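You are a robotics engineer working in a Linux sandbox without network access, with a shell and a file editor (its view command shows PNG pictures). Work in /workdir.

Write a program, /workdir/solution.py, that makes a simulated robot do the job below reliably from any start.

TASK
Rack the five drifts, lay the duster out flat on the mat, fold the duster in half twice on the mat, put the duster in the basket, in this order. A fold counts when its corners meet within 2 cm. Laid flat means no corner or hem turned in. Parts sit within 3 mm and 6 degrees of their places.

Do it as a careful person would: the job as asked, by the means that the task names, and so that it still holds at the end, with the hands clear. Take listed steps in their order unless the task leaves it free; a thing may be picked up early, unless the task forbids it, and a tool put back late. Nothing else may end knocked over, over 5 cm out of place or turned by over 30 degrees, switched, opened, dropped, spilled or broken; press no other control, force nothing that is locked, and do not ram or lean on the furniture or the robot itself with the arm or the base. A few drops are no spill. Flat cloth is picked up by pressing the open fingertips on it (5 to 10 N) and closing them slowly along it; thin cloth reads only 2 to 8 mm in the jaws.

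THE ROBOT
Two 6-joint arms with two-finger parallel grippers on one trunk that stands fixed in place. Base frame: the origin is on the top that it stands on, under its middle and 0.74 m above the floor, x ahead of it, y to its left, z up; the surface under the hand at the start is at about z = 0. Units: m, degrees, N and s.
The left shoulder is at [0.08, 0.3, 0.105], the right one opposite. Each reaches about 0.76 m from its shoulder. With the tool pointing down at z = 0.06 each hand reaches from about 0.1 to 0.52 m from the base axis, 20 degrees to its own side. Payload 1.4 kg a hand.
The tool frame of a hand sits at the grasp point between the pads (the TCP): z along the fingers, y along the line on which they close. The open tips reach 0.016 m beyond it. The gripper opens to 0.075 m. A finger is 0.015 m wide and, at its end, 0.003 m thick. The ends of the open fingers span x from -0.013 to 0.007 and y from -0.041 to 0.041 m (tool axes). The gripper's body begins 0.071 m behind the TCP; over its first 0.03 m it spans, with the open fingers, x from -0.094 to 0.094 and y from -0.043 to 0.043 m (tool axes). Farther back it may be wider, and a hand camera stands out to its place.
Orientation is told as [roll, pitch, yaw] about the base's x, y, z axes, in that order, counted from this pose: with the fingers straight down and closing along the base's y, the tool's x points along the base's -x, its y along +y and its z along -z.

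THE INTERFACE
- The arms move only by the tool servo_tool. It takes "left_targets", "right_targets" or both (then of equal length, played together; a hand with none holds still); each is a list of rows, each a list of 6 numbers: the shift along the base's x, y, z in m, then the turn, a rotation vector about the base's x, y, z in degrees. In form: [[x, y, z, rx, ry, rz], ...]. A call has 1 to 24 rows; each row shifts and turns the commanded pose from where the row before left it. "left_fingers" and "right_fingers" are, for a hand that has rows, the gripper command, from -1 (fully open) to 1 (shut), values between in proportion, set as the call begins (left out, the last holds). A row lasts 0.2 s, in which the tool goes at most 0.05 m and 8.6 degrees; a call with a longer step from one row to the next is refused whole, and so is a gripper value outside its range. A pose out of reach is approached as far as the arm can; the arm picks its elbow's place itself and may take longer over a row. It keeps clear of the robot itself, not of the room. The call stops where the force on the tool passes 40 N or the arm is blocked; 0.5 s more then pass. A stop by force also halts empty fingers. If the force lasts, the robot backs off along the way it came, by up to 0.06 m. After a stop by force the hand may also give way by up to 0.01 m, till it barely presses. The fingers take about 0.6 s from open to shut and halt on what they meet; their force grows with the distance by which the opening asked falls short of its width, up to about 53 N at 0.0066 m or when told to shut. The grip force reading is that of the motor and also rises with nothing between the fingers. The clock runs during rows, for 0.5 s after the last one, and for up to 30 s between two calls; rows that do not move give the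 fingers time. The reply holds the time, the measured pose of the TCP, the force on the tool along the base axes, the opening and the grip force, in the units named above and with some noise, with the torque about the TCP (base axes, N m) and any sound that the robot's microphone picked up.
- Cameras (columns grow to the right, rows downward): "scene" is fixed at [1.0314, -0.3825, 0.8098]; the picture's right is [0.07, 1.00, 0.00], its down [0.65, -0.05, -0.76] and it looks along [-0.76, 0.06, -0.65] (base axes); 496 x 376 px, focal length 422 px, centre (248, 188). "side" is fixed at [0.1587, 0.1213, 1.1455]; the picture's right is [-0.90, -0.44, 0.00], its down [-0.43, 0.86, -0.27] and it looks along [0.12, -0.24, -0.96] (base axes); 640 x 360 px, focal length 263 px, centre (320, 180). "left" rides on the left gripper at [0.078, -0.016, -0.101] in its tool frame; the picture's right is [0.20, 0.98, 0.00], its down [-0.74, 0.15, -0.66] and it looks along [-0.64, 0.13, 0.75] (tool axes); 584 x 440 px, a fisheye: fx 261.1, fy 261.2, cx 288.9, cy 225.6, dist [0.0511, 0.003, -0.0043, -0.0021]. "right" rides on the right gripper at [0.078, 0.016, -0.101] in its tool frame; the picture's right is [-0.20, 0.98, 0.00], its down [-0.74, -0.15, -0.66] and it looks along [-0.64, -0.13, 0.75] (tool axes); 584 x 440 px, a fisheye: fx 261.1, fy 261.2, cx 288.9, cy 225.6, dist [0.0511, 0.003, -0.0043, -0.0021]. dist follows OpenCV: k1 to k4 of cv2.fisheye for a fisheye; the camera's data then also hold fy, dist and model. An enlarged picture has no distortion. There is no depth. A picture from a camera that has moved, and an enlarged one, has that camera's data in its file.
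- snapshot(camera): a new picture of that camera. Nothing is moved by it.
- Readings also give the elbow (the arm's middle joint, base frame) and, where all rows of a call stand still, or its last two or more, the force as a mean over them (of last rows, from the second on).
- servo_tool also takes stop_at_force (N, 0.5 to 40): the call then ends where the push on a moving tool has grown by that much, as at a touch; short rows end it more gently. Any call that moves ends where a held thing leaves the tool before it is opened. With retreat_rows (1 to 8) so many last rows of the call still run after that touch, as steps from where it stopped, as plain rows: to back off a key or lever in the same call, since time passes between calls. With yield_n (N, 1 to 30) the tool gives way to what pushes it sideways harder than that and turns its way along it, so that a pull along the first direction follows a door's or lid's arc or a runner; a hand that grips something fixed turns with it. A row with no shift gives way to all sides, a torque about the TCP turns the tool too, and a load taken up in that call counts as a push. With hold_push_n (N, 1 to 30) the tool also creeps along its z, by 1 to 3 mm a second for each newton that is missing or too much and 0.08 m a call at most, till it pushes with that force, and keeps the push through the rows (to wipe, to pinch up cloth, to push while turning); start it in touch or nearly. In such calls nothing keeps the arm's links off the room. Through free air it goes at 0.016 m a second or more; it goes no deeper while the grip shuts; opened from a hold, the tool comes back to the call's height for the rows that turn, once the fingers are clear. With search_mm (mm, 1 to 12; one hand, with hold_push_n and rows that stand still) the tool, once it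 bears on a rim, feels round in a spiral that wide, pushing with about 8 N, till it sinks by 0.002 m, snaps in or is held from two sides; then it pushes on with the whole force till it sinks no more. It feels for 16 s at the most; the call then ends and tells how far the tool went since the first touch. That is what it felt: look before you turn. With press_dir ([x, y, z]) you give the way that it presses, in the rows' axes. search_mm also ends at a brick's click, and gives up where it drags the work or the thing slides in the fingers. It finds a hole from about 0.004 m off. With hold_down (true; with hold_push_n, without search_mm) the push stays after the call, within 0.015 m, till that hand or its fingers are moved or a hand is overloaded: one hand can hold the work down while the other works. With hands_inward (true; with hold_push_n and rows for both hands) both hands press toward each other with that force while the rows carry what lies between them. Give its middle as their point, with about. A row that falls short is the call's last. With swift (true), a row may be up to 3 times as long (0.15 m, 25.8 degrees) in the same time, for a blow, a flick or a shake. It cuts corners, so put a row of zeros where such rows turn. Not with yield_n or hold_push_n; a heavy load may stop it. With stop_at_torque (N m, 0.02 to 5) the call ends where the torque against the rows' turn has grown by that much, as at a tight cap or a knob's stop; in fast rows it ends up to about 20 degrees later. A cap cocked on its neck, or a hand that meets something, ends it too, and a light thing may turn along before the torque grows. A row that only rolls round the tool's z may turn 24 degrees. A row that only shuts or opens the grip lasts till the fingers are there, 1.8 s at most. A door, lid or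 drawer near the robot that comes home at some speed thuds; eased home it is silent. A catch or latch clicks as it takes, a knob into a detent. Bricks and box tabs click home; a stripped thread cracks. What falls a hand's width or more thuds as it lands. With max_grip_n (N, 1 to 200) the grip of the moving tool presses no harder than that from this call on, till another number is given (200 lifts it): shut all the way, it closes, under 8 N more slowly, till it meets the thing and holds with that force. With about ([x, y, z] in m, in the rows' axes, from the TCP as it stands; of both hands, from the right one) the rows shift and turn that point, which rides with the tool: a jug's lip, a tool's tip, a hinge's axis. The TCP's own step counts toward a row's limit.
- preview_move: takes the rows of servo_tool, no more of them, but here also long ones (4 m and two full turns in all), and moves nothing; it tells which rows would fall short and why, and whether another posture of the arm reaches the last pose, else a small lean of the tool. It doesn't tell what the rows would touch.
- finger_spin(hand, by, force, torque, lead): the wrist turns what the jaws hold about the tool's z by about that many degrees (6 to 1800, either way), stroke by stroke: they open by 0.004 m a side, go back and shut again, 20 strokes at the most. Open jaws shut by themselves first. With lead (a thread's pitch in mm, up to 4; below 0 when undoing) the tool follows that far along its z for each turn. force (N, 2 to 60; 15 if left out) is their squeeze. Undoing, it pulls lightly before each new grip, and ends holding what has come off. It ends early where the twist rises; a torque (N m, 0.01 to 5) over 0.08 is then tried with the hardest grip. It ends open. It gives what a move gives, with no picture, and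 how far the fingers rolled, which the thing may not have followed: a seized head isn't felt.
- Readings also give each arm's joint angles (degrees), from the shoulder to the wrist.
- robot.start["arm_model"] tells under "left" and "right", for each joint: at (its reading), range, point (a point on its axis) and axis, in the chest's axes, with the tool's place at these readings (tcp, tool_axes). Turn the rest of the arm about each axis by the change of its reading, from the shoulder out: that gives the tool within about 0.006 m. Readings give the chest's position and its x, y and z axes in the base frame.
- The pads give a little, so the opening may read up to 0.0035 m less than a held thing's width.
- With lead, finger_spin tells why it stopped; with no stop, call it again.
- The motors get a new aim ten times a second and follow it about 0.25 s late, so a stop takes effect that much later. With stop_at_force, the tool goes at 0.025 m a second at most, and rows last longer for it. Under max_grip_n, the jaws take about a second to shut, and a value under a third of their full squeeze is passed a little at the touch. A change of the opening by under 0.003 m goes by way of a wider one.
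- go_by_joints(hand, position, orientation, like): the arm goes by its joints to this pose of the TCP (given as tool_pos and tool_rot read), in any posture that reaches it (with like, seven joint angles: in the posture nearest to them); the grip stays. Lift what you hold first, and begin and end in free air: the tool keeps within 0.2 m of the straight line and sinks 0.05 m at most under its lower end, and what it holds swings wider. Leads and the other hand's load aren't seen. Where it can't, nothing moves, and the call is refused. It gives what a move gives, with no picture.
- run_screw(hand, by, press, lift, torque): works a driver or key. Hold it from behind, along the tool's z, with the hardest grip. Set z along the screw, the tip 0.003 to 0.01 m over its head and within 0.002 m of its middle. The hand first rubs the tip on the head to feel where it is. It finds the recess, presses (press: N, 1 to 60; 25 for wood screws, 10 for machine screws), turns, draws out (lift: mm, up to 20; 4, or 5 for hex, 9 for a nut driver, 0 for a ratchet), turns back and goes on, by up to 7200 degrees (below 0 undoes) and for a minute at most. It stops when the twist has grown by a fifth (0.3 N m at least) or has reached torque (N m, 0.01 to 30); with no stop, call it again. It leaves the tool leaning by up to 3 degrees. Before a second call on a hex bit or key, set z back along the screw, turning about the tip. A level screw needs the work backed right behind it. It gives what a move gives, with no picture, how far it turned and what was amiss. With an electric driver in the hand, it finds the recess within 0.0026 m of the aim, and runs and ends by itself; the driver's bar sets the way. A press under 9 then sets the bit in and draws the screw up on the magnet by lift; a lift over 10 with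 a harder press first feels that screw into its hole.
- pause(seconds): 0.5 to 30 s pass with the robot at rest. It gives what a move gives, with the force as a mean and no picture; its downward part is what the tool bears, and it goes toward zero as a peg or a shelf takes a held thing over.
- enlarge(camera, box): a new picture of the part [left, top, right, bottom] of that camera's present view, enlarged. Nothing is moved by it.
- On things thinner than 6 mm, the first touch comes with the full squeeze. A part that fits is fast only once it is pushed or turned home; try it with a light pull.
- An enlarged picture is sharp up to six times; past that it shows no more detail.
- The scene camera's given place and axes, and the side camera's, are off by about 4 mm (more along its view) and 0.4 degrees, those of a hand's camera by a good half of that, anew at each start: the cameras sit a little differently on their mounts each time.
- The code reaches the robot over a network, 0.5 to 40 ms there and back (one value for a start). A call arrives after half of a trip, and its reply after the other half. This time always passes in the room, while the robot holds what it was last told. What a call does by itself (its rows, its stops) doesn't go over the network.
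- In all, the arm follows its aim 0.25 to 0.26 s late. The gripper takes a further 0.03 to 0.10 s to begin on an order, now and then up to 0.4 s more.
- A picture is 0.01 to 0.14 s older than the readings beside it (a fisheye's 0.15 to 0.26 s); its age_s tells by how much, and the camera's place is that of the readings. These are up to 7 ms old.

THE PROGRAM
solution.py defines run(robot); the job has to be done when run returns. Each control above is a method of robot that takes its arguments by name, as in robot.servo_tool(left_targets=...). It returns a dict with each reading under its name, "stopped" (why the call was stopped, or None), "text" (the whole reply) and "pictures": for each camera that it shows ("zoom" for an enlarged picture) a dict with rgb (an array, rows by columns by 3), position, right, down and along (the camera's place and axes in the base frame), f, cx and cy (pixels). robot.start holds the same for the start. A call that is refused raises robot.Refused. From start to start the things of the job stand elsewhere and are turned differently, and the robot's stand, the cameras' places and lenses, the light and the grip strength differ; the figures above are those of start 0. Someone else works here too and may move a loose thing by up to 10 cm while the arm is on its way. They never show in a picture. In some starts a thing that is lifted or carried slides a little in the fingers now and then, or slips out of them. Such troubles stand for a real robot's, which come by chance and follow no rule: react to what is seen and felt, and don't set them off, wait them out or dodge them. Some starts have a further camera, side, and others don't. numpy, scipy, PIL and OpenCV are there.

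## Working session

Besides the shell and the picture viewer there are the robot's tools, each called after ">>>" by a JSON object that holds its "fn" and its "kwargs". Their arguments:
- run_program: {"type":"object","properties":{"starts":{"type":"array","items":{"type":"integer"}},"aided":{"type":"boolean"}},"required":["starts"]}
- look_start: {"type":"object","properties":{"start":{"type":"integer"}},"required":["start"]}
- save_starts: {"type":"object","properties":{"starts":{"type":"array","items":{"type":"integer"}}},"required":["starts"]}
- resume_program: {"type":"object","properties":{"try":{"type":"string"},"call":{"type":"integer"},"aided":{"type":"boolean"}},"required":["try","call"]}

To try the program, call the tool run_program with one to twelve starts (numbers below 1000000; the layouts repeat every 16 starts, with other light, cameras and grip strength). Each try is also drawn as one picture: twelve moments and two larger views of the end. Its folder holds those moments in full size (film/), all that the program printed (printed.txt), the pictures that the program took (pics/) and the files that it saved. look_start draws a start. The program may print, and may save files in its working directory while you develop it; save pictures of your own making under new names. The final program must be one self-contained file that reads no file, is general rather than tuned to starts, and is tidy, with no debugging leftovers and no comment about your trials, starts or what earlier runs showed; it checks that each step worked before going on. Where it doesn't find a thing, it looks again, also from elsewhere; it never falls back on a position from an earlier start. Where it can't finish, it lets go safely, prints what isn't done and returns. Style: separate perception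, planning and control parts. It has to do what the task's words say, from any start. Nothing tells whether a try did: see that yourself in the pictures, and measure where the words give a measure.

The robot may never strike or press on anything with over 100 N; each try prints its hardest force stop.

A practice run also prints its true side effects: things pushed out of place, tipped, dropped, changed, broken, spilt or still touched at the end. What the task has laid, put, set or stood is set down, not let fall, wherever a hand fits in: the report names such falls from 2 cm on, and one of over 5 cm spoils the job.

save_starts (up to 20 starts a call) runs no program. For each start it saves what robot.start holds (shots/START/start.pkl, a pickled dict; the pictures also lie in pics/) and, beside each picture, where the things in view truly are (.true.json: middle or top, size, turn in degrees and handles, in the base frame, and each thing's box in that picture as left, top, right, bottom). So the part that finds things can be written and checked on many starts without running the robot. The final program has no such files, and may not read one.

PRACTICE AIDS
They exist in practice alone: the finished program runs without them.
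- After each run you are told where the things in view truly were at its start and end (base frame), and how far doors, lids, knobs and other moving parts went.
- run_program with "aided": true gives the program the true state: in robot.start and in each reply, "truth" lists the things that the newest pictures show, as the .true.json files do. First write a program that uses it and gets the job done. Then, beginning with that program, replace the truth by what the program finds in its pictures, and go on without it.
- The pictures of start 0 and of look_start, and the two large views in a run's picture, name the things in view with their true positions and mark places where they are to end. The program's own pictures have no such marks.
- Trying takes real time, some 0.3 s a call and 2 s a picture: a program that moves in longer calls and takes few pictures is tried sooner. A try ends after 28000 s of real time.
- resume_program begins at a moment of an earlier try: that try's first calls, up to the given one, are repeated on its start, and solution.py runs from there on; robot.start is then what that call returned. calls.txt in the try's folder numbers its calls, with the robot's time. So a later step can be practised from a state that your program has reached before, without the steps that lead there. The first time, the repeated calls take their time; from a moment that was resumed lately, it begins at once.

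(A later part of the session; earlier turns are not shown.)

```bash
cd /workdir; cat src/82_duster.py src/90_run.py
```

```text
# ======================================================================================
# The job: the duster
# ======================================================================================

PINCH_PUSH = {"hold_push_n": 8, "press_dir": [0, 0, -1]}
PAT_PUSH = {"hold_push_n": 6, "press_dir": [0, 0, -1]}
STROKE_STOOP = {RIGHT: 0.7, LEFT: 1.7}
CARRY = 0.14
MOST_ATTEMPTS, MOST_MOVES, MOST_LAYINGS = 8, 24, 5


class Dusting:
    """Lays the duster flat on the mat, folds it twice and puts it in the basket."""

    def __init__(self, rig, mat, rack):
        self.rig, self.mat, self.rack = rig, mat, rack
        self.random = np.random.default_rng(0)
        self.views, self.basket = [], None
        self.holding, self.history = set(), ["start"]

    def run(self):
        for _ in range(MOST_ATTEMPTS):
            try:
                self.stow(self.fold_again(self.fold(self.flatten())))
                return
            except Mishap as mishap:
                print(f"The duster: {mishap}.")
                self.free_hands()
        raise GiveUp("the duster would not stay folded")

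    # ---------------------------------------------------------------- looking

    def glance(self, level=CLOTH_LEVEL, reach=0.25):
        """The duster's outline as the cameras show it from where they are, or None."""
        middle = at_height(self.mat.frame.centre + [0.04, reach - 0.25], 0.0)
        self.views = [self.rig.look_closer(camera, middle, reach) for camera in self.rig.fixed]
        self.views += [self.rig.look(hand) for hand in HANDS if self.rig.pose(hand).at(TIP)[2] > 0.06]
        return find_duster(self.views, self.mat, self.rack, level)

    def outline(self, level=CLOTH_LEVEL):
        return need(self.glance(level), "it was lost from sight")

    def survey(self, level=CLOTH_LEVEL):
        """Finds the basket and the duster's outline, with both hands out of the way."""
        rig = self.rig
        for left, right, reach in ((lookout(LEFT, self.mat), lookout(RIGHT, self.mat), 0.25),
                                   (overlooking(LEFT, 20), overlooking(RIGHT, 35), 0.42),
                                   (lookout(LEFT, self.mat), overlooking(RIGHT, -30), 0.42)):
            rig.withdraw({LEFT: left, RIGHT: right})
            outline = self.glance(level, reach)
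            self.basket = find_basket(self.views + list(map(rig.look, rig.fixed)), self.mat)
            if self.basket and outline and outline.tips and (reach > 0.25 or self.mat.beyond(outline.middle) < 0):
                return outline
        raise GiveUp("the duster was not found" if self.basket else "the basket was not found")

    def check_unmoved(self, outline):
        view = self.rig.look_closer(next(iter(self.rig.fixed)), at_height(outline.middle, 0.0), 0.28)
        need(not has_moved(self.views[0], view, self.mat), "it is not where it was")

    # ---------------------------------------------------------------- handling

    def holds(self, hand):
        return 0.0004 < self.rig.opening(hand) < 0.02

    def hover_over(self, poses, opening):
        need(self.rig.travel({hand: within_reach(hand, pose.moved(0.045 * UP)) for hand, pose in poses.items()}, opening), "the way was blocked")
        for hand in poses:
            self.rig.look(hand)

    def touch_down(self, poses, opening=None):
        self.rig.line(shifted(poses, 0.015 * UP), opening=opening)
        self.rig.settle(shifted(poses, 0.013 * UP), within=0.003, tries=2)
        need(self.rig.line(shifted(poses, -0.004 * UP), speed=CREEP, free=False), "the hand did not get down to it")

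    def shut_on_cloth(self, hands, shift=(0.0, 0.0)):
        """Presses the open fingertips down and shuts them along the cloth, while the hands shift by this much."""
        self.rig.hold(hands, rows=5, **PINCH_PUSH)
        self.rig.hold(hands, rows=6, opening=0.0, shift=shift, **PINCH_PUSH)
        self.holding.update(hands)
        self.lift(hands, 0.025, opening=0.0)

    def lift(self, hands, height, opening=None):
        goals = {hand: self.rig.pose(hand).moved(height * UP) for hand in hands}
        self.rig.line(goals, opening=opening)
        self.rig.settle(goals, within=0.012, tries=2)

    def centre_on_line(self, poses):
        """Sets the open fingertips down anew until a line of the check runs midway between them."""
        rig = self.rig
        for _ in range(4):
            offsets = {hand: line_offset(rig.look_closer(hand, rig.pose(hand).at(TIP), 0.05), rig.pose(hand), rig.opening(hand))
                       for hand in poses}
            poses = {hand: pose.moved(offsets[hand] * pose.axes[:, 1]) for hand, pose in poses.items() if abs(offsets[hand]) > 0.002}
            if not poses:
                return
            self.touch_down(poses)

    def pinch(self, grips, outline, on_line=False):
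        """Takes hold of the cloth; a hand that misses tries once more, a little farther in."""
        self.hover_over({hand: grip.pose for hand, grip in grips.items()}, JAW_SPAN)
        self.check_unmoved(outline)
        for deeper in (0.0, 0.007):
            poses = {hand: grip.pose.moved(at_height(deeper * grip.tip.inward, 0.0)) for hand, grip in grips.items()}
            self.touch_down(poses, {hand: grips[hand].opening + deeper for hand in poses})
            if on_line:
                self.centre_on_line(poses)
            self.shut_on_cloth(poses)
            grips = {hand: grip for hand, grip in grips.items() if not self.holds(hand)}
            if not grips:
                return
        raise Mishap("the fingers missed it")

    def carry(self, *stretches):
        for stations in stretches:
            need(self.rig.line(*stations, speed=CARRY, opening=0.0), "the move was cut short")
            need(all(map(self.holds, self.holding)), "it slipped out of the fingers")

    def release(self, hands, opening=0.05):
        """Opens the fingers just above the cloth and draws them back."""
        rig = self.rig
        poses = {hand: rig.pose(hand) for hand in hands}
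        rig.hold(poses, rows=2, opening={hand: min(opening, 0.016 / (abs(pose.axes[2, 1]) + 1e-3)) for hand, pose in poses.items()})
        back = {hand: pose.moved(0.01 * UP - 0.025 * pose.axes[:, 2]) for hand, pose in poses.items()}
        rig.line(back, shifted(back, 0.03 * UP), speed=2 * CREEP)
        self.holding -= set(poses)

    def free_hands(self):
        """Lowers whatever the hands still hold onto the mat and opens them."""
        rig = self.rig
        self.holding = set(filter(self.holds, self.holding))
        tips = {hand: rig.pose(hand).at(TIP) for hand in self.holding}
        if not tips:
            return
        middle = np.mean(list(tips.values()), axis=0)
        if middle[2] > 0.07 or middle[0] > self.mat.table_rim - 0.05:
            for hand in set(HANDS) - self.holding:
                rig.travel({hand: lookout(hand, self.mat)}, opening=JAW_SPAN)
            above = shifted({hand: rig.pose(hand) for hand in tips}, max(0.12 - middle[2], 0.0) * UP)
            rig.line(above, shifted(above, at_height(flat_place(self.mat) + [0.03, 0.03] - middle[:2], 0.0)))
        for z, speed in ((0.05, SLOW), (0.025, CREEP)):
            rig.line({hand: set_lower(hand, rig.pose(hand), z) for hand in tips}, speed=speed)
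        self.release(tips)

    def touch(self, spots):
        poses = pressing({hand: at_height(spot, CLOTH_LEVEL) for hand, spot in spots.items()}, self.rig.poses())
        self.hover_over(poses, 0.01)
        self.touch_down(poses)

    def pat(self, hand, spot):
        """Flattens what a pinch has raised."""
        self.touch({hand: spot})
        self.rig.hold([hand], rows=6, **PAT_PUSH)
        self.lift([hand], 0.05)

    def bear_down(self, paths):
        """Leads the hands along their paths, a little below the height at which their fingertips have come to rest."""
        levels = {hand: self.rig.pose(hand).at(TIP)[2] for hand in paths}
        paths = {hand: [stooping(hand, pose.moved((levels[hand] - pose.at(TIP)[2]) * UP), STROKE_STOOP[hand]) for pose in path]
                 for hand, path in paths.items()}
        need(self.rig.move(paths, 2 * CREEP, free=False, onward=True), "the stroke was cut short")
        return {hand: path[-1] for hand, path in paths.items()}

    def stroke(self, starts, ends):
        """Presses shut fingertips on the cloth and draws it along the mat, each hand from its start to its end.

        The soft wrists lag behind; they catch up as the fingers are slowly taken off.
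        """
        rig = self.rig
        self.touch(starts)
        goals = pressing({hand: rig.pose(hand).at(TIP) + at_height(ends[hand] - starts[hand], 0.0) for hand in starts}, rig.poses())
        paths = steered({hand: [rig.pose(hand)] * 2 + straight(hand, rig.pose(hand), goal, count=9) for hand, goal in goals.items()}, rig.poses())
        for first, last in ((0, 1), (1, 4), (4, 7), (7, 10)):
            told = self.bear_down({hand: path[first:last + 1] for hand, path in paths.items()})
        rig.move({hand: [pose, stooping(hand, pose.moved(0.005 * UP), -2 * STROKE_STOOP[hand])] for hand, pose in told.items()},
                 CREEP / 5, free=False, onward=True)
        self.lift(starts, 0.05)

    def scoop(self, tip, outline):
        """Takes all the layers at a corner: one finger pins them, and the other turns the corner up against it."""
        self.hover_over({RIGHT: scooping(tip)}, JAW_SPAN)
        self.check_unmoved(outline)
        self.touch_down({RIGHT: scooping(tip)}, SCOOP_OPENING)
        self.shut_on_cloth([RIGHT], SCOOP_OPENING / 2 * tip.inward)
        need(self.holds(RIGHT), "the fingers missed its corner")

    # ---------------------------------------------------------------- the steps

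    def let_hang(self):
        """Lets the held hem fall open over the table's rim, provided that enough lies on the table to bear it."""
        self.release([RIGHT])
        self.rig.travel({RIGHT: lookout(RIGHT, self.mat)}, opening=JAW_SPAN)
        outline = self.glance()
        need(outline and outline.area * np.mean(outline.cells[:, 0] < self.mat.table_rim - 0.12) > 0.11, "too little of it lies on the table")
        self.release([LEFT])

    def flatten(self):
        """Moves the duster until it lies flat on the mat. Returns its outline."""
        history, passed_over = self.history, np.full(2, np.inf)
        for _ in range(MOST_MOVES):
            outline = self.survey()
            if is_spread(outline) and self.mat.beyond(outline.rim).max() < 0.016 + 0.007 * history[-3:].count("back"):
                return outline
            try:
                if is_to_be_drawn_back(outline, history, self.mat):
                    history.append("back")
                    self.stroke(*drawing_back(outline, self.mat))
                    continue
                move = (next_laying(outline, history, self.mat)
                        or drawing_out(tip_to_draw(outline, passed_over, self.mat, self.basket, self.random), self.mat))
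                history.append(move.kind)
                passed_over = move.grips[min(move.grips)].spot
                self.pinch(move.grips, outline)
                self.carry(*move.stretches)
                passed_over = self.rig.pose(min(move.grips)).at(TIP)[:2]
                if passed_over[0] > self.mat.table_rim:
                    self.let_hang()
                else:
                    self.release(move.grips)
            except Mishap as mishap:
                print(f"The duster: {mishap}.")
                self.free_hands()
        raise GiveUp("the duster would not lie flat")

    def fold(self, flat):
        """Folds the flat duster in half; the right hand keeps its hold on the crease. Returns the left open corner."""
        move = need(first_fold(flat, self.mat), "its middle was not found")
        self.history.append(move.kind)
        self.pinch(move.grips, flat, on_line=True)
        self.carry(*move.stretches)
        self.release([LEFT])
        self.rig.withdraw({LEFT: lookout(LEFT, self.mat)})
        ends = open_corners(self.outline())
        need(ends and all(length(shift) < 0.014 for _, shift in ends), "the first fold is not true")
        upper, shift = ends[1]
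        return upper.point + shift / 2

    def fold_again(self, corner):
        """Turns the right half over onto the left one, again and again until their corners meet. Returns the outline."""
        self.history.append("second fold")
        aim = corner.copy()
        for rise in [TURNING_OVER] + [TURNING_BACK] * (MOST_LAYINGS - 1):
            for stations in second_fold(rise, aim):
                self.carry(stations)
                self.rig.look(RIGHT)
                self.rig.settle(stations[-1], within=0.004, tries=1)
            outline = self.outline(FOLDED_LEVEL)
            miss = overshoot(outline, corner)
            if length(miss) < 0.01 and is_quartered(outline, 45):
                break
            aim -= np.clip(0.55 * miss, -0.025, 0.025)
        self.release([RIGHT], 0.02)
        self.pat(RIGHT, corner - 0.018)
        outline = self.survey(FOLDED_LEVEL)
        need(is_quartered(outline, 45), "the second fold is not true")
        return outline

    def stow(self, quartered):
        """Takes the folded duster by the corner where all its layers are joined, and tows it into the basket."""
        rig, corner = self.rig, quartered.outermost(225)
        self.scoop(Tip(corner, unit(quartered.middle - corner)), quartered)
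        rig.withdraw({LEFT: overlooking(LEFT, 45)})
        self.basket = need(find_basket(list(map(rig.look, (*rig.fixed, LEFT))), self.mat), "the basket was lost from sight")
        stations = stowing(rig.pose(RIGHT).at(TIP)[:2], bearing(corner - quartered.middle), self.basket)
        self.carry(stations)
        held = rig.pose(RIGHT).at(TIP)[:2]
        tail = unit(self.basket.frame.centre - held)
        self.release([RIGHT], 0.025)
        self.pat(RIGHT, held + 0.16 * tail)
        rig.withdraw({RIGHT: lookout(RIGHT, self.mat)})
        views = (rig.look_closer(camera, at_height(self.basket.frame.centre, 0.0), 0.17) for camera in (*rig.fixed, RIGHT))
        outlines = filter(None, (find_duster([view], self.mat, self.rack, FOLDED_LEVEL) for view in views))
        need(any(is_quartered(outline, bearing(tail)) and self.basket.beyond(outline.rim).max() < 0.005 for outline in outlines),
             "it does not lie folded in the basket")


# ======================================================================================
# The job as a whole
# ======================================================================================


def run(robot):
    rig, steps, undone = Rig(robot), [], ["racking the drifts", "folding the duster and putting it in the basket"]
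    try:
        rack = search_for(rig, Rack, FOOT[RIGHT] + [0.18, -0.3], 0.24, (-88, -40, -65))
        steps.append(Racking(rig, rack))
        steps[-1].run()
        undone.pop(0)
        steps.append(Dusting(rig, search_for(rig, Mat, FOOT[RIGHT] + [0.16, 0.05], 0.35, (-47, 0, 30)), rack))
        steps[-1].run()
        print("Done: the drifts are racked and the folded duster lies in the basket.")
    except (GiveUp, Mishap, robot.Refused) as trouble:
        print(f"Not done: {' and '.join(undone)} ({trouble}).")
        for step in steps[-1:]:
            step.free_hands()
```

```bash
cd /workdir; cat src/45_duster.py; cat src/70_control.py
```

```text
# ======================================================================================
# Perception: the duster
# ======================================================================================

DUSTER_SIDE = 0.31
CHECK = DUSTER_SIDE / 4
CLOTH_LEVEL, FOLDED_LEVEL = MAT_TOP + 0.002, MAT_TOP + 0.005
OUTLINE_EXCESS = 0.002
TIP_RADIUS = 0.035


def is_duster(rgb):
    return (yellowness(rgb) > 0.27) & (greenness(rgb) < 0.02)


def duster_mask(views, places, z, witnesses=1):
    """Where at level z enough views show the duster, and none shows the mat or the table."""
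    seen = bare = 0
    for view in views:
        rgb, shown = view.look_up(at_height(places, z))
        seen, bare = seen + (shown & is_duster(rgb)), bare + (shown & ~is_duster(rgb) & (rgb[..., 0] < 150))
    return (seen >= witnesses) & (bare == 0)


def red_lines(views, chart, level):
    """How strongly each cell of the chart shows a line of the duster's check; sharp and steep views count most."""
    points, total, weights = at_height(chart.places(), level + 0.002), 0.0, 1e-6
    for view in views:
        rgb, shown = view.look_up(points)
        cloth = 1.0 * ndimage.binary_erosion(shown & is_duster(rgb), iterations=2)
        fine, broad = (ndimage.gaussian_filter(cloth * greenness(rgb), blur) / (ndimage.gaussian_filter(cloth, blur) + 1e-6)
                       for blur in np.array([0.001, 0.005]) / chart.cell)
        pixels = np.abs(np.linalg.det(np.stack(np.gradient(view.project(points), chart.cell, axis=(0, 1)), axis=-1)))
        slant = length(points[..., :2] - view.position[:2]) / view.position[2]
        weight = cloth * pixels / (1 + pixels * (0.002 * slant) ** 2)
        total, weights = total + weight * (broad - fine), weights + weight
    return total / weights


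class Tip(NamedTuple):
    """A point where the outline sticks out. Cloth covers a quarter of a disc round a right-angled one."""
    point: np.ndarray
    inward: np.ndarray
    cover: float = 0.5
    rim_index: int = 0

    def deeper(self, depth):
        return self._replace(point=self.point + depth * self.inward)


class Crossing(NamedTuple):
    """Where two lines of the check cross, and the ways in which they run."""
    point: np.ndarray
    ways: np.ndarray

    @property
    def corner(self):
        """The corner that lies one square of the check farther on."""
        return Tip(self.point + CHECK * self.ways.sum(axis=0), -unit(self.ways.sum(axis=0)), 0.25)


class Outline:
    """The duster as seen from above."""

    def __init__(self, chart, mask, views, level):
        self.chart, self.mask, self.views, self.level = chart, mask, views, level
        self.cells = chart.places()[mask]
        self.middle = self.cells.mean(axis=0)
        self.area = len(self.cells) * (chart.cell / DUSTER_SIDE) ** 2
        pixels = max(cv2.findContours(mask.astype(np.uint8), cv2.RETR_EXTERNAL, cv2.CHAIN_APPROX_NONE)[0], key=len)[:, 0]
        self.rim = chart.place(pixels)
        disc = length(Chart.around(np.zeros(2), TIP_RADIUS, chart.cell).places()) < TIP_RADIUS
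        cover = read_at(mean_over(mask, disc), pixels) + np.linspace(0, 1e-5, len(pixels))
        sharpest = (cover == ndimage.minimum_filter1d(cover, int(0.07 / chart.cell), mode="wrap")) & (cover < 0.46)
        self.tips = [Tip(self.rim[i], self.inward_at(self.rim[i]), cover[i], i) for i in np.flatnonzero(sharpest)]

    def inward_at(self, point):
        return unit(self.cells[length(self.cells - point) < 1.3 * TIP_RADIUS].mean(axis=0) - point)

    def rim_between(self, first, second):
        """The shorter stretch of the rim from one tip to another."""
        steps = int(wrap(second.rim_index - first.rim_index, len(self.rim)))
        return self.rim.take(first.rim_index + np.sign(steps) * np.arange(abs(steps) + 1), axis=0, mode="wrap")

    def bend_between(self, first, second):
        """How far the rim strays from the straight line between two tips."""
        return np.abs((self.rim_between(first, second) - first.point) @ across(unit(second.point - first.point))).max()

    def outermost(self, outward):
        """The point of the rim that lies farthest towards this bearing, or one for each of many."""
        return self.rim[np.argmax(self.rim @ heading(outward).T, axis=0)]

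    def sides(self):
        """The width and the length of the smallest rectangle round the outline."""
        return np.sort(cv2.minAreaRect((1000 * self.rim).astype(np.float32))[1]) / 1000

    def tip_towards(self, outward):
        index = np.argmax(self.rim @ heading(outward))
        return min(self.tips, key=lambda tip: abs(wrap(tip.rim_index - index, len(self.rim))))

    def nearest_inside(self, point, depth):
        """The place nearest to a point among those that lie this deep within the outline."""
        depths = ndimage.distance_transform_edt(self.mask)[self.mask] * self.chart.cell
        return self.cells[np.argmin(length(self.cells - point) + 10 * np.maximum(depth - depths, 0.0))]

    def yaw(self):
        """How far the check is turned."""
        lines = red_lines(self.views, Chart.around(self.middle, 0.13, 0.001), self.level)
        slope = ndimage.gaussian_filter(lines, 1.5, order=(1, 0)) + 1j * ndimage.gaussian_filter(lines, 1.5, order=(0, 1))
        return np.angle(np.sum(slope ** 4 / (np.abs(slope) ** 2 + 1e-12)), deg=True) / 4

    def crossing_near(self, place, yaw):
        """The crossing of the check that lies nearest to a place, with its lines about along and across `yaw`; or None."""
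        chart, window = Chart.around(place, 0.09, 0.001), Chart.around(np.zeros(2), 0.04, 0.001).places()
        lines = np.minimum(red_lines(self.views, chart, self.level), 0.05)
        ways = heading(yaw + np.array([[0.0], [90.0]]) + np.arange(-24, 25))
        scores = np.array([[mean_over(lines, np.exp(-(window @ across(way) / 0.001) ** 2) * (length(window) < 0.04))
                            for way in fan] for fan in ways])
        near = np.abs(Frame(place, yaw).to_local(chart.places())).max(axis=-1) < CHECK / 2
        strength = near * np.sqrt(scores.max(axis=1).clip(0.0).prod(axis=0))
        row, col = np.unravel_index(strength.argmax(), strength.shape)
        if strength.max() < 0.01:
            return None
        return Crossing(chart.place([col, row]), np.array([fan[score[:, row, col].argmax()] for fan, score in zip(ways, scores)]))

    def corner_crossing(self, corner, outward):
        """The upper layer's last crossing before a corner of the outline that points to this bearing; or None."""
        return self.crossing_near(corner - 1.9 * CHECK * heading(outward), outward - 45)

    def extent(self, start, way):
        """How far the outline goes on from a place within it."""
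        cells = Frame(start, bearing(way)).to_local(self.cells)
        return np.sum((cells[:, 0] > 0) * np.maximum(1 - np.abs(cells[:, 1]) / 0.015, 0.0)) * self.chart.cell ** 2 / 0.015

    def margins(self, crossing):
        """How far lower layers stick out at the two hems that meet in the corner beyond this crossing."""
        return np.array([self.extent(crossing.point + CHECK / 2 * other, way) - CHECK - OUTLINE_EXCESS
                         for way, other in (crossing.ways, crossing.ways[::-1])]).clip(0.0)


def cloth_chart(mat):
    return Chart(mat.frame.centre - [0.27, 0.36], mat.frame.centre + [0.27, 0.62], 0.0015)


def find_duster(views, mat, rack, level=CLOTH_LEVEL):
    """The duster's outline in these views, or None."""
    chart = cloth_chart(mat)
    places = chart.places()
    mask = duster_mask(views, places, level)
    for z in (0.012, 0.02):
        mask |= duster_mask(views, places, z, witnesses=3)
    mask &= (rack.beyond(places) > 0.012) & (places[..., 0] < mat.table_rim)
    mask = ndimage.binary_opening(ndimage.binary_fill_holes(ndimage.binary_closing(mask, iterations=2)))
    labels, count = ndimage.label(mask)
    sizes = np.bincount(labels[mask], minlength=1)
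    return Outline(chart, labels == sizes.argmax(), views, level) if sizes.max() * chart.cell ** 2 > 0.004 else None


def has_moved(before, after, mat):
    """Whether the duster has left one place for another between two views of a fixed camera."""
    places = at_height(cloth_chart(mat).places()[::2, ::2], CLOTH_LEVEL)
    (then, shown_then), (now, shown_now) = before.look_up(places), after.look_up(places)
    change = (shown_then & shown_now) * (1 * is_duster(now) - is_duster(then))
    return all(ndimage.binary_erosion(change == sign).sum() > 25 for sign in (-1, 1))


def line_offset(view, pose, opening):
    """How far along the tool's y a line of the check lies from the middle between the open fingertips, which stand on the cloth."""
    offsets = np.linspace(-0.016, 0.016, 65)

    def colours(x, y, z):
        strip = box_points(x + np.linspace(-0.002, 0.002, 5), y + offsets, (z,))
        return view.look_up(pose.position + strip.reshape(5, -1, 3) @ pose.axes.T)[0].mean(axis=0)

    edges = sum(side * ndimage.gaussian_filter1d(colours(0.004, -side * opening / 2, 0.009)[:, 0], 2, order=1) for side in (-1, 1))
    redness = ndimage.gaussian_filter1d(greenness(colours(*TIP)), 3, order=2, mode="nearest")
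    return offsets[redness.argmax()] - offsets[edges.argmax()]


def is_spread(outline):
    """Whether the outline is the full square, with no corner or hem missing."""
    corners = outline.outermost(outline.yaw() + np.arange(45, 360, 90))
    return (outline.area > 1.015 and length(corners - np.roll(corners, 1, axis=0)).min() > 0.3
            and length(corners[:2] - corners[2:]).min() > 0.43)


def open_corners(outline):
    """For both ends of a halved duster: the upper corner, and how far beyond it the lower one is seen to lie; or None."""
    yaw = outline.yaw()
    right, left = (outline.crossing_near(outline.middle + CHECK * heading(yaw + 2 * side), yaw + side - 45) for side in (-45, 45))
    if not (right and left and 0.42 < outline.area < 0.62):
        return None
    (right_side, right_hem), (left_hem, left_side) = outline.margins(right), outline.margins(left)
    aside = (left_side - right_side) * heading(yaw + 90)
    return [(right.corner, right_hem * heading(yaw) + aside), (left.corner, left_hem * heading(yaw) + aside)]


def overshoot(outline, corner):
    """How far the upper half of a duster folded twice reaches past this open corner of the lower half.

    The check tells it best; where the upper half is rumpled, the place of the crease does.
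    """
    by_crease = 2 * (outline.outermost(-45)[1] - corner[1] + OUTLINE_EXCESS) + DUSTER_SIDE
    crossing = outline.crossing_near(corner - CHECK, 0.0)
    if crossing and abs(crossing.corner.point[1] - corner[1] - by_crease) < 0.025:
        return crossing.corner.point - corner
    return np.array([0.0, by_crease])


def is_quartered(outline, open_bearing):
    """Whether the outline is a square of half the side, with the upper layer reaching into its open corner."""
    corner = outline.outermost(open_bearing)
    crossing = outline.crossing_near(outline.middle, bearing(corner - outline.middle) - 45)
    return crossing and length(crossing.corner.point - corner) < 0.016 and outline.sides()[1] < 0.177 and outline.area > 0.23


# ======================================================================================
# Control
# ======================================================================================

FAST, SLOW, CREEP = 0.2, 0.1, 0.03
TRAVEL_HEIGHT = 0.1
MOST_SHORTFALL = 0.02
JOINT_LAG = np.array([0.35, 1.15, 1.15, 1.1, 0.8, 0.8])


class Arm:
    """One arm: what it reads, where it truly is, and how far each joint's command leads its reading."""

    def __init__(self, hand, reply):
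        self.hand = hand
        self.error = ArmError(hand)
        self.lag = JOINT_LAG.copy()
        self.lead = np.zeros(6)
        self.free = True
        self.take_readings(reply)

    def take_readings(self, reply):
        axes = Rotation.from_euler("xyz", reply[f"{self.hand}_tool_rot"], degrees=True).as_matrix() @ FINGERS_DOWN
        self.read = Pose(np.array(reply[f"{self.hand}_tool_pos"]), axes)
        self.angles = joint_angles(self.hand, self.read)
        self.opening = reply[f"{self.hand}_grip_width"]

    @property
    def pose(self):
        return self.read.changed(self.error.of_tool(self.read))

    def angles_for(self, pose):
        """What the joints read when the tool truly is at this pose."""
        read = pose
        for _ in range(3):
            read = pose.changed(-self.error.of_tool(read))
        return np.clip(joint_angles(self.hand, within_reach(self.hand, read, 3.0)), JOINT_LOW + 2, JOINT_HIGH - 3)

    def commands_for(self, course):
        """The joint commands, from the present one on, that lead the joints along a course in spite of friction."""
        lead, commands = np.clip(self.lead, -self.lag, self.lag), [self.angles + self.lead]
        for angles, change in zip(course, np.diff(course, axis=0, prepend=[self.angles])):
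            lead = np.clip(lead + 60 * change * np.abs(change), -self.lag, self.lag)
            commands.append(np.clip(angles + lead, JOINT_LOW, JOINT_HIGH - 1))
        return np.array(commands)

    def note_move(self, reply, command, free):
        """Takes in the reply to a move that ended at this command. Moves through free air show how great the lags are."""
        before, lead_before = self.angles, self.lead
        self.take_readings(reply)
        self.error.forget_play(np.abs(self.angles - before))
        lead = np.zeros(6) if reply["stopped"] else command - self.angles
        if free and self.free:
            turned_back = (lead * lead_before < -0.2 * self.lag ** 2) & ((self.angles - before) * lead > 0.1 * self.lag)
            self.lag = np.clip(self.lag + 0.4 * turned_back * (np.abs(lead) - self.lag), 0.6 * JOINT_LAG, 1.4 * JOINT_LAG)
        self.lead, self.free = np.clip(lead, -self.lag, self.lag) if free else lead, free


class Rig:
    """The robot, moved in true poses and giving pictures that are tied to the table."""

    def __init__(self, robot):
        self.robot = robot
        self.arms = {hand: Arm(hand, robot.start) for hand in HANDS}
        self.fixed = {name: View(picture) for name, picture in robot.start["pictures"].items() if name not in HANDS}
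        self.slab = None

    def pose(self, hand):
        return self.arms[hand].pose

    def poses(self):
        return {hand: self.pose(hand) for hand in HANDS}

    def opening(self, hand):
        return self.arms[hand].opening

    def servo(self, rows, opening, **options):
        """Sends each hand's rows; `opening` is None, one width for all of these hands or a width for each."""
        for hand in rows:
            options[f"{hand}_targets"] = np.asarray(rows[hand], float).tolist()
            if opening is not None:
                width = opening[hand] if isinstance(opening, dict) else opening
                options[f"{hand}_fingers"] = float(np.clip(1 - 2 * width / JAW_SPAN, -1, 1))
        return self.robot.servo_tool(**options)

    def move(self, paths, speed=FAST, opening=None, free=True, onward=False, **options):
        """Takes each hand through its poses, to end in free air or in touch. Returns whether the move ran to its end.

        A move `onward` begins at its first pose, which the hand was told before and may not have reached.
        """
        courses = {hand: np.array([self.arms[hand].angles, *map(self.arms[hand].angles_for, path)][onward:])
                   for hand, path in paths.items()}
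        courses, now = timed(courses, speed), {hand: arm.read for hand, arm in self.arms.items()}
        room = gap_between_arms({**now, **{hand: tool_pose(hand, course) for hand, course in courses.items()}}).min()
        if room < min(ARM_SPARE / 3, gap_between_arms(now) - 0.005):
            return False
        commands = in_short_rows({hand: self.arms[hand].commands_for(course) for hand, course in courses.items()})
        done, rows, shortfall = 0, len(next(iter(commands.values()))) - 1, 0.0
        while done < rows:
            reply = self.servo({hand: rows_along(hand, angles[done:done + 25]) for hand, angles in commands.items()}, opening, **options)
            short = re.search(r"out of reach.*?row (\d+).*?short by ([\d.]+) m", reply["text"])
            done = done + int(short[1]) if short else min(done + 24, rows)
            for hand, angles in commands.items():
                self.arms[hand].note_move(reply, angles[done], free and not short)
            shortfall += max(float(short[2]), 0.003) if short else 0.0
            if reply["stopped"] or shortfall > MOST_SHORTFALL:
                return False
        return True

    def line(self, *stations, speed=SLOW, **options):
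        """Takes the hands straight from station to station, each a pose for every hand that moves."""
        now = self.poses()
        paths = {hand: straight(hand, now[hand], *(station[hand] for station in stations), count=2 + 6 // len(stations))
                 for hand in stations[0]}
        return self.move(steered(paths, now), speed, **options)

    def travel(self, goals, opening=None):
        """Takes the hands to their goals, over all that lies on the table."""
        def raised(poses):
            return {hand: within_reach(hand, pose.moved(max(TRAVEL_HEIGHT - pose.at(TIP)[2], 0.0) * UP))
                    for hand, pose in poses.items()}

        now = self.poses()
        above_now, above_goals = raised({hand: now[hand] for hand in goals}), raised(goals)
        return all(self.move({hand: straight(hand, now[hand], above_now[hand], count=3) + path
                              + straight(hand, above_goals[hand], goals[hand], count=3)
                              for hand, path in paths.items()}, opening=opening)
                   for paths in swings({**now, **above_now}, above_goals))

    def withdraw(self, goals):
        """Takes the open hands to their goals; arms that are hemmed in first make room."""
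        for _ in range(4):
            if self.travel(goals, JAW_SPAN):
                return
            for hand in goals:
                self.move({hand: [roomier(hand, self.poses())]}, SLOW)

    def settle(self, goals, within=0.002, tries=3):
        """Corrects what is left between the hands, in free air, and their goals."""
        for _ in range(tries):
            off = {hand: [goal] for hand, goal in goals.items() if length(goal.at(TIP) - self.pose(hand).at(TIP)) > within}
            if not off:
                break
            self.move(off, CREEP)

    def hold(self, hands, rows=1, opening=None, shift=(0.0, 0.0), **options):
        """Keeps the hands' commands as they are, but for a level shift, for some rows, as for the fingers to move."""
        reply = self.servo({hand: np.tile([*shift, 0, 0, 0, 0], (rows, 1)) / rows for hand in hands}, opening, **options)
        for hand in hands:
            self.arms[hand].take_readings(reply)

    def tie_to(self, slab):
        """Has all further pictures tied to this slab, or to none."""
        self.slab = slab
        for arm in self.arms.values():
            arm.error.loosen()

    def view(self, camera, picture):
        view = View(picture)
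        view.hide(TRUNK_PARTS)
        for hand, arm in self.arms.items():
            view.hide(arm_parts(hand, arm.read if hand == camera else arm.pose, arm.opening, hand != camera))
        if camera in HANDS:
            self.arms[camera].error.learn(view, self.arms[camera].read, self.slab)
        elif self.slab:
            tie(view, self.slab, view.position, np.zeros(6), np.diag(np.repeat([0.008, 1.1], 3) ** 2))
        return view

    def look(self, camera):
        return self.view(camera, self.robot.snapshot(camera=camera)["pictures"][camera])

    def look_closer(self, camera, point, radius):
        """An enlarged view of what lies within `radius` of a point."""
        whole = self.look(camera) if camera in HANDS else self.fixed[camera]
        size = np.array(whole.clear.shape[::-1])
        pixels = whole.project(point + at_height(radius * heading(np.arange(0, 360, 30)), 0.0))
        half = min((np.ptp(pixels, axis=0) / size).max(), 1.0) * size / 2
        middle = np.clip((pixels.min(axis=0) + pixels.max(axis=0)) / 2, half, size - half)
        box = np.append(middle - half, middle + half).round().astype(int).tolist()
        return self.view(camera, self.robot.enlarge(camera=camera, box=box)["pictures"]["zoom"])


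def rows_along(hand, angles):
    return tool_pose(hand, angles[:-1]).step_to(tool_pose(hand, angles[1:]))


def in_short_rows(commands):
    """Each hand's joint commands, with more put in wherever a row would be too long for the robot."""
    rows = np.array([rows_along(hand, angles) for hand, angles in commands.items()])
    pieces = 1 + np.maximum(length(rows[..., :3]) / 0.049, length(rows[..., 3:]) / 8.4).max(axis=0).astype(int)
    return {hand: np.vstack([angles[:1], *(np.linspace(a, b, n + 1)[1:] for a, b, n in zip(angles, angles[1:], pieces))])
            for hand, angles in commands.items()}
```

```bash
cd /workdir; for f in devlib r0 g0 k0 w0 t1 s2 m1; do echo "#### $f"; cat exp/$f.py; done; cat mk var show shown folds
```

```text
#### devlib


# ---------------- development only ----------------
import pickle, time, traceback
real_run=run
np.set_printoptions(suppress=True,linewidth=200,precision=3)
_LOG=open('log.txt','w')
def log(*a): print(f'[{SPY.t:.0f}s #{SPY.n}]',*a,file=_LOG,flush=True)
class Spy:
    def __init__(s,robot):
        global SPY; SPY=s
        s.r=robot; s.Refused=robot.Refused; s.start=dict(robot.start); s.t=0; s.n=0; s.truth={}; s.last={}; s.t0=time.time()
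        s.see(s.start)
        if 'left_tool_pos' not in s.start: s.start.update({k:v for k,v in s.pause(seconds=0.5).items() if k!='pictures'})
        s.start['pictures']=dict(s.start.get('pictures') or {}); s.start['pictures'].pop('zoom',None)
        if 'scene' not in s.start['pictures']:
            for c in ('scene','side'): s.start['pictures'].update(s.snapshot(camera=c)['pictures'])
        s.start['pictures']=dict(sorted(s.start['pictures'].items()))
    def see(s,r):
        s.t=r.get('time_s',s.t); s.last.update({k:v for k,v in r.items() if k!='pictures'})
        for t in r.get('truth') or []: s.truth[t['name']]=t
    def __getattr__(s,name):
        def f(**k):
            r=getattr(s.r,name)(**k); s.n+=1; s.see(r)
            if r.get('stopped'): log('  STOPPED:',r['stopped'])
            for l in r['text'].split('\n'):
                if not l.startswith(('left_','right_','time_s','chest','taken','left joints','right joints','stops so','stopped in')) and 'times;' not in l: log('  txt:',l[:200],*([r.get('left_joint angles'),r.get('right_joint angles')] if 'reach' in l else []))
            return r
        return f
def pack(v):
    d=dict(v.__dict__); d['rgb']=cv2.imencode('.png',v.rgb.astype(np.uint8))[1]; d['clear']=cv2.imencode('.png',v.clear)[1]; return d
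def keep(tag,views,**extra):
    with open('views.pkl','ab') as f: pickle.dump((tag,SPY.n,[pack(v) for v in views],dict(SPY.truth),extra),f)
def cloth_truth(tag=''):
    t=SPY.truth.get('duster')
    if t: log(tag,'TRUE',t['own_corners'],t['lies_open'],t['top_z']); return np.array(t['own_corners'])
def show(rig,h,tag=''):
    log(tag,h,rig.pose(h).at(TIP),'w',rig.opening(h),'F',SPY.last.get(h+'_wrist_force'),'g',SPY.last.get(h+'_grasp_force'))
def run(robot):
    try: main(Spy(robot))
    except Exception as e:
        log(traceback.format_exc()); print('CRASH',repr(e)[:200],[(f.name,f.lineno) for f in traceback.extract_tb(e.__traceback__)][-4:])
    print('real',round(time.time()-SPY.t0),'cpu',round(time.process_time()))
#### r0
def true_drift(i,rack):
    t=SPY.truth.get(DRIFT_NAMES[i]+' bearing drift')
    if t and 'mat' in SPY.truth: return at_height(rack.frame.to_base(np.array(t['centre'][:2])-SPY.truth['mat']['top'][:2]+[0.005,0.335]),t['centre'][2]),t['tilt']
    return np.full(3,np.nan),None
mm=lambda v:(1000*np.asarray(v)).round(1).tolist()
def after(cls,name):
    old=getattr(cls,name)
    def deco(f):
        def g(s,*a,**k):
            r=old(s,*a,**k); f(s,r,*a,**k); return r
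        setattr(cls,name,g)
    return deco
_print=print
def print(*a,**k):
    if 'file' in k or str(a[0]).startswith(('real','CRASH','Not','Done')): _print(*a,**k)
    if 'file' not in k: log('SAY',*a)
@after(Racking,'survey')
def _(s,r): log('SURVEY',s.rack.filled*1,[(i,round(1000*float(np.nan_to_num(length(d.centre-true_drift(i,s.rack)[0])))),round(float(np.degrees(np.arccos(d.axis[2]))))) for i,d in s.drifts.items() if not s.rack.filled[i]])
@after(Racking,'between_fingers')
def _(s,r,d,doubt):
    P=s.rig.pose(RIGHT); t,tl=true_drift(d.index,s.rack); b=(r or d.in_tool(P)).in_base(P)
    log('  FING',d.index,'NONE' if r is None else '','chg',mm(b.foot-d.foot),'err',mm(b.centre-t),'tilt',tl,round(float(np.degrees(np.arccos(min(1,b.axis[2])))),1),'slant',round(slant(b.in_tool(P))),'head',mm(b.in_tool(P).head))
@after(Rig,'line')
def _(s,r,*a,**k):
    R=globals().get('RK')
    if R and R.held and k.get('speed')==CREEP: log('  DOWN',mm(R.held.in_base(s.pose(RIGHT)).foot-at_height(R.rack.socket(R.held.index),0)),SPY.last['right_wrist_force'])
@after(Racking,'__init__')
def _(s,r,*a): globals()['RK']=s
#### g0
def setup(robot):
    rig=Rig(robot)
    mat=find_slab(Mat,rig.look_closer('scene',np.array([0.22,-0.25,0]),0.35),Chart.around(np.array([0.22,-0.25]),0.35,0.005)) or Mat(Frame(np.array(SPY.truth['mat']['top'][:2]),0.0)); rig.tie_to(mat)
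    rack=Rack(Frame(mat.frame.centre+[-0.005,-0.335],0.0))
    return Dusting(rig,mat,rack)
def racked(robot):
    rig=Rig(robot); rack=search_for(rig,Rack,np.array([0.24,-0.6]),0.24,(-88,-40,-65))
    try:
        if not globals().get('SKIP'): Racking(rig,rack).run()
    except GiveUp as e: print('Not racked',e)
    log('RACKED')
    return Dusting(rig,search_for(rig,Mat,np.array([0.22,-0.25]),0.35,(-47,0,30)),rack)
def corner_tips(o):
    """near-right, far-right, far-left, near-left"""
    return [max(o.tips,key=lambda t:t.point@d) for d in ([-1,-1],[1,-1],[1,1],[-1,1])]
def peek(D,tag='peek'): keep(tag,[D.rig.look_closer('scene',at_height(D.mat.frame.centre+[0.08,0],0.05),0.27)],mat=D.mat.frame.__dict__); cloth_truth(tag)
@after(Rig,"hold")
def _(s,r,hands,*a,**k):
    if 'hold_push_n' in k and k.get('opening') is None: log('  press',{h:(mm(s.pose(h).at(TIP)),SPY.last[h+'_wrist_force'][2],tilt(s,h)) for h in hands})
def tilt(rig,h): return round(float(np.degrees(rig.pose(h).axes[2,1])),1)
#### k0
def ex(s): return dict(mat=s.mat.frame.__dict__,rack=s.rack.frame.__dict__)
def spread():
    t=SPY.truth.get('duster')
    if not t: return ''
    c=np.array(t['own_corners']); return ' '.join(f'{i}{j}:{1000*length(c[i]-c[j]):.0f}' for i,j in itertools.combinations(range(4),2) if length(c[i]-c[j])<0.1)+f' open {t["lies_open"]}'
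PHASE=['state']
def before(cls,name):
    old=getattr(cls,name)
    def deco(f):
        def g(s,*a,**k):
            f(s,*a,**k); return old(s,*a,**k)
        setattr(cls,name,g)
    return deco
for _n in ('flatten','fold','fold_again','stow'):
    @before(Dusting,_n)
    def _(s,*a,_n=_n): PHASE[0]='state' if _n=='flatten' else _n; log('PHASE',_n,spread())
@after(Dusting,'stow')
def _(s,r,*a): log('PHASE done',spread())
@after(Dusting,'glance')
def _(s,r,*a):
    cloth_truth('STATE'); keep(PHASE[0],s.views,**ex(s))
    if r: log('  area',round(r.area,2),mm(r.sides()),spread(),*([[(mm(t.point),round(float(t.cover),2)) for t in r.tips]] if PHASE[0]=='state' else []))
KIND=[None]
def noted(f):
    def g(*a):
        move=f(*a)
        if move: KIND[0]=move.kind; log('MOVED',move.kind,True,{h:(mm(g.spot),round(g.yaw),round(float(np.degrees(np.arccos(min(1,-g.pose.axes[2,2]))))),round(float(g.opening),3),round(g.cost)) for h,g in move.grips.items()})
        return move
    return g
laying=noted(laying); drawing_out=noted(drawing_out)
@after(Dusting,'stroke')
def _(s,r,starts,ends,*a): log('STROKED',{h:(mm(starts[h]),mm(ends[h]-starts[h]),mm(s.rig.pose(h).at(TIP)[:2]-ends[h])) for h in ends})
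@after(Dusting,'shut_on_cloth')
def _(s,r,hands,*a): log('  shut',{h:(s.rig.opening(h),SPY.last[h+'_grasp_force']) for h in hands})
@before(Dusting,'shut_on_cloth')
def _(s,hands,*a):
    log('  down',{h:(mm(s.rig.pose(h).at(TIP)),tilt(s.rig,h)) for h in hands})
_lo=line_offset
def line_offset(v,p,w):
    r=_lo(v,p,w); log('  SAY line',mm(p.at(TIP)),'x offset',mm(r*p.axes[0,1])); keep('tip',[v],pose=(p.position,p.axes)); return r
@after(Rig,'move')
def _(s,r,*a,**k):
    if STROKING[0] and k.get('free') is False: log('  drag',r,{h:(mm(s.pose(h).at(TIP)),SPY.last[h+'_wrist_force'],s.arms[h].angles.round().tolist(),s.arms[h].lead.round().tolist()) for h in a[0]})
STROKING=[0]
before(Dusting,'stroke')(lambda *a:STROKING.insert(0,1)); after(Dusting,'stroke')(lambda *a:STROKING.insert(0,0))
_oc=open_corners
def open_corners(o):
    r=_oc(o); t=SPY.truth.get('duster')
    if r and t:
        c=np.array(t['own_corners'])
        for k,(corner,shift) in enumerate(r):
            p=c[np.argsort(length(c[:,:2]-corner.point))[:2]]; p=p[p[:,2].argsort()]
            log('  OPEN',k,mm(shift),'true',mm(p[0]-p[1]),'upper err',mm(corner.point-p[1,:2]))
    return r
def layers(ref=None):
    t=SPY.truth.get('duster')
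    if not t: return ''
    c=np.array(t['own_corners']); c=c[c[:,2].argsort()]; ref=c[:,:2].mean(axis=0) if ref is None else ref
    return f'{(1000*(c-at_height(ref,0.0))).round().astype(int).tolist()} max {round(1000*max(length(a-b) for a in c for b in c))} xy {round(1000*max(length((a-b)[:2]) for a in c for b in c))}'
_ov=overshoot
def overshoot(o,corner):
    r=_ov(o,corner); log('  OVER',mm(r),'crease',mm(2*(o.outermost(-45)[1]-corner[1]+OUTLINE_EXCESS)+DUSTER_SIDE),layers(corner)); return r
_iq=is_quartered
def is_quartered(o,b):
    r=_iq(o,b); corner=o.outermost(b); cr=o.crossing_near(o.middle,bearing(corner-o.middle)-45)
    log('  QUART',bool(r),cr and round(1000*length(cr.corner.point-corner)),mm(o.sides()),round(o.area,3),layers()); return r
@before(Dusting,'pat')
def _(s,*a): s.rig.look('scene'); log('PATTED before',layers())
@after(Dusting,'pat')
def _(s,r,*a):
    if PHASE[0]=='stow':
        s.rig.withdraw({RIGHT:lookout(RIGHT,s.mat)}); keep('basket',[s.rig.look_closer(c,at_height(s.basket.frame.centre,0.0),0.17) for c in ('scene',RIGHT,LEFT)],basket=s.basket.frame.__dict__,**ex(s)); log('BASKET',layers())
@after(Dusting,'scoop')
def _(s,r,*a): keep('tip',[s.rig.look_closer('scene',s.rig.pose(RIGHT).at(TIP),0.2)]); log('SCOOPED',layers())
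#### w0
def zoom(D,tag='z',r=0.2,cams=('scene',),p=None):
    p=at_height(flat_place(D.mat)+[0.06,0],0.04) if p is None else p
    for c in cams: keep(tag,[D.rig.look_closer(c,p,r)])
    cloth_truth(tag); log(spread())
#### t1
VAR=dict()
def main(robot):
    D=setup(robot); D.history=['hem','back']
    D.stow(D.fold_again(D.fold(D.survey())))
#### s2
VAR=dict(out=225,flip=-90,diag=135,lean=20,k=dict(opening=0.055),first=[([-0.04,0.05],0.04,-25),([-0.045,0.13],0.05,-60),([0.0,0.22],0.07,-100)],then=[([-0.14,0.1],0.11,-20),([-0.07,0.02],0.12,-20),([0.0,-0.008],0.11,0),([0.06,0],0.07,0),([0.08,0],0.02,0)])
def rel(tag=''):
    c=np.array(SPY.truth['duster']['own_corners']); log(tag,(1000*(c-at_height(c.mean(axis=0)[:2],0.0))).round().astype(int).tolist(),'max',round(1000*max(length(a-b) for a in c for b in c)),SPY.truth['duster']['lies_open'])
def sweep(D,edge,d,yaw,opening=0.06,out=0.012,push=8,tilt=5,share=1.0,rows=6):
    rig=D.rig; P=dict(PINCH_PUSH,hold_push_n=push)
    pose=lambda e:within_reach(RIGHT,Pose.placing(TIP,at_height(e+(opening/2-out)*d,CLOTH_LEVEL),leaning(tilt,bearing(d))@attitude(yaw)))
    D.hover_over({RIGHT:pose(edge)},JAW_SPAN)
    view=rig.look_closer(RIGHT,at_height(edge,CLOTH_LEVEL),0.08)
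    e2=find_duster([view],D.mat,D.rack,CLOTH_LEVEL+0.002).outermost(bearing(-d)); log('edge',mm(edge),mm(e2))
    if length(e2-edge)<0.012: edge=e2
    D.touch_down({RIGHT:pose(edge)},opening); rig.hold([RIGHT],rows=5,**P)
    def tl():
        log('   tilt',round(float(np.degrees(np.arcsin(rig.pose(RIGHT).axes[:2,2]@d))),1),'inset',mm((rig.pose(RIGHT).at(TIP)[:2]-edge)@d),'w',rig.opening(RIGHT),SPY.last['right_grasp_force'])
        keep('z',[rig.look_closer(RIGHT,rig.pose(RIGHT).at(TIP),0.06)])
    tl()
    r=rig.servo({RIGHT:[[*(share*d*opening/2/rows),0,0,0,0]]*rows},0.0,**P); rig.arms[RIGHT].take_readings(r)
    D.holding.add(RIGHT); D.lift([RIGHT],0.025,opening=0.0); tl()
    rig.withdraw({LEFT: overlooking(LEFT, 45)})
def main(robot):
    log(VAR)
    D=setup(robot); rig=D.rig; o=D.survey(); PHASE[0]='x'
    def Z(tag='',p=None): keep('z',[rig.look_closer('scene',rig.pose(RIGHT).at(TIP)*[1,1,0.5] if p is None else at_height(p,0.01),0.2)]); rel(tag)
    yaw=VAR['out']+VAR['flip']
    sweep(D,o.outermost(VAR['out']),-heading(VAR['out']),yaw,**VAR.get('k',{})); Z('gathered'); c=rig.pose(RIGHT).at(TIP)[:2]
    diagonal=Frame(D.basket.frame.centre,VAR['diag']+wrap(D.basket.frame.yaw,90)); L=VAR.get('lean',0)
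    for xy,z,t in VAR["first"]: D.carry([{RIGHT:holding_at(RIGHT,c+xy,z,yaw+t,L,VAR['out']+t+180)}]); Z()
    for xy,z,t in VAR['then']: D.carry([{RIGHT:holding_at(RIGHT,diagonal.to_base(xy),z,diagonal.yaw+VAR['flip']+t,L*(z>0.03),diagonal.yaw+t+180)}]); Z()
    D.release([RIGHT],0.025); rig.withdraw({RIGHT:lookout(RIGHT,D.mat)}); Z('end',D.basket.frame.centre)
#### m1
def main(robot): real_run(robot)
@before(Dusting,'survey')
def _(s,*a):
    if SPY.t>1150 and PHASE[0]=='state': raise GiveUp('time')
#!/bin/bash
# ./mk eN  -> dev build ; ./mk -> final build
cd /workdir
if [ -z "$1" ]; then cat src/*.py > solution.py; else cat src/*.py exp/devlib.py $(for a in "$@"; do echo exp/$a.py; done) > solution.py; fi
python3 lint.py
#!/bin/bash
# ./var file "k=v,..."  : sets VAR in exp/file and builds
cd /workdir; sed -i "s/^VAR=dict(.*/VAR=dict($2)/" exp/$1.py; ./mk r0 g0 k0 w0 $3 $1
#!/bin/bash
cd /workdir; r=$(ls runs | tail -1); echo $r; cut -c1-170 runs/$r/log.txt | grep -v -e "'name'" -e " press " -e " drag " -e " down " -e "SAY real"; python3 - <<F
from dev import *
film('$r',cols=${1:-4},w=${2:-380})
F
#!/bin/bash
# ./shown N cols w : last N runs
cd /workdir; R=$(ls runs | tail -$1)
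for r in $R; do echo $r; cut -c1-170 runs/$r/log.txt | grep -v -e "'name'" -e " press " -e " drag " -e " down " -e "SAY real" -e "STATE TRUE" -e " area " $X; done
python3 - <<F
from dev import *
R=[(unpack(vs[0]).rgb,f'{run[:3]} {run[9:]} #{n} {tag}') for run in """$R""".split() for tag,n,vs,tr,ex in kept(run) if tag in ('z','tip','aim','basket')]
tile([r[0] for r in R],${2:-4},w=${3:-380},labels=[r[1] for r in R])
F
date
#!/bin/bash
# ./folds N cols w : fold logs + top views of the last N runs (or R="run ..." ./folds)
cd /workdir; R=${R:-$(ls runs | tail -$1)}
for r in $R; do echo $r; grep -e OPEN -e OVER -e QUART -e BASKET -e SCOOPED -e "SAY [^r]" -e STOPPED -e Error -e PATTED runs/$r/log.txt | cut -c1-150 | sed 's/, /,/g'; done
python3 - <<F
from dev import *
I=[];L=[]
for run in """$R""".split():
    for tag,n,vs,tr,ex in kept(run):
        if tag in ('fold','fold_again','basket'):
            c=flat_place(Mat(Frame(**ex['mat']))); ch=Chart.around(ex['basket']['centre'] if tag=='basket' else c+[0.06,0.0 if tag=='fold' else 0.08],0.18 if tag=='fold' else 0.14,0.001)
            I.append(top(unpack(vs[0]),ch,0.008)); L.append(f'{run[9:]} #{n} {tag}')
        elif tag=='z': I.append(unpack(vs[0]).rgb); L.append(f'{run[9:]} #{n}')
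tile(I,${2:-6},w=${3:-260},labels=L)
F
date
```

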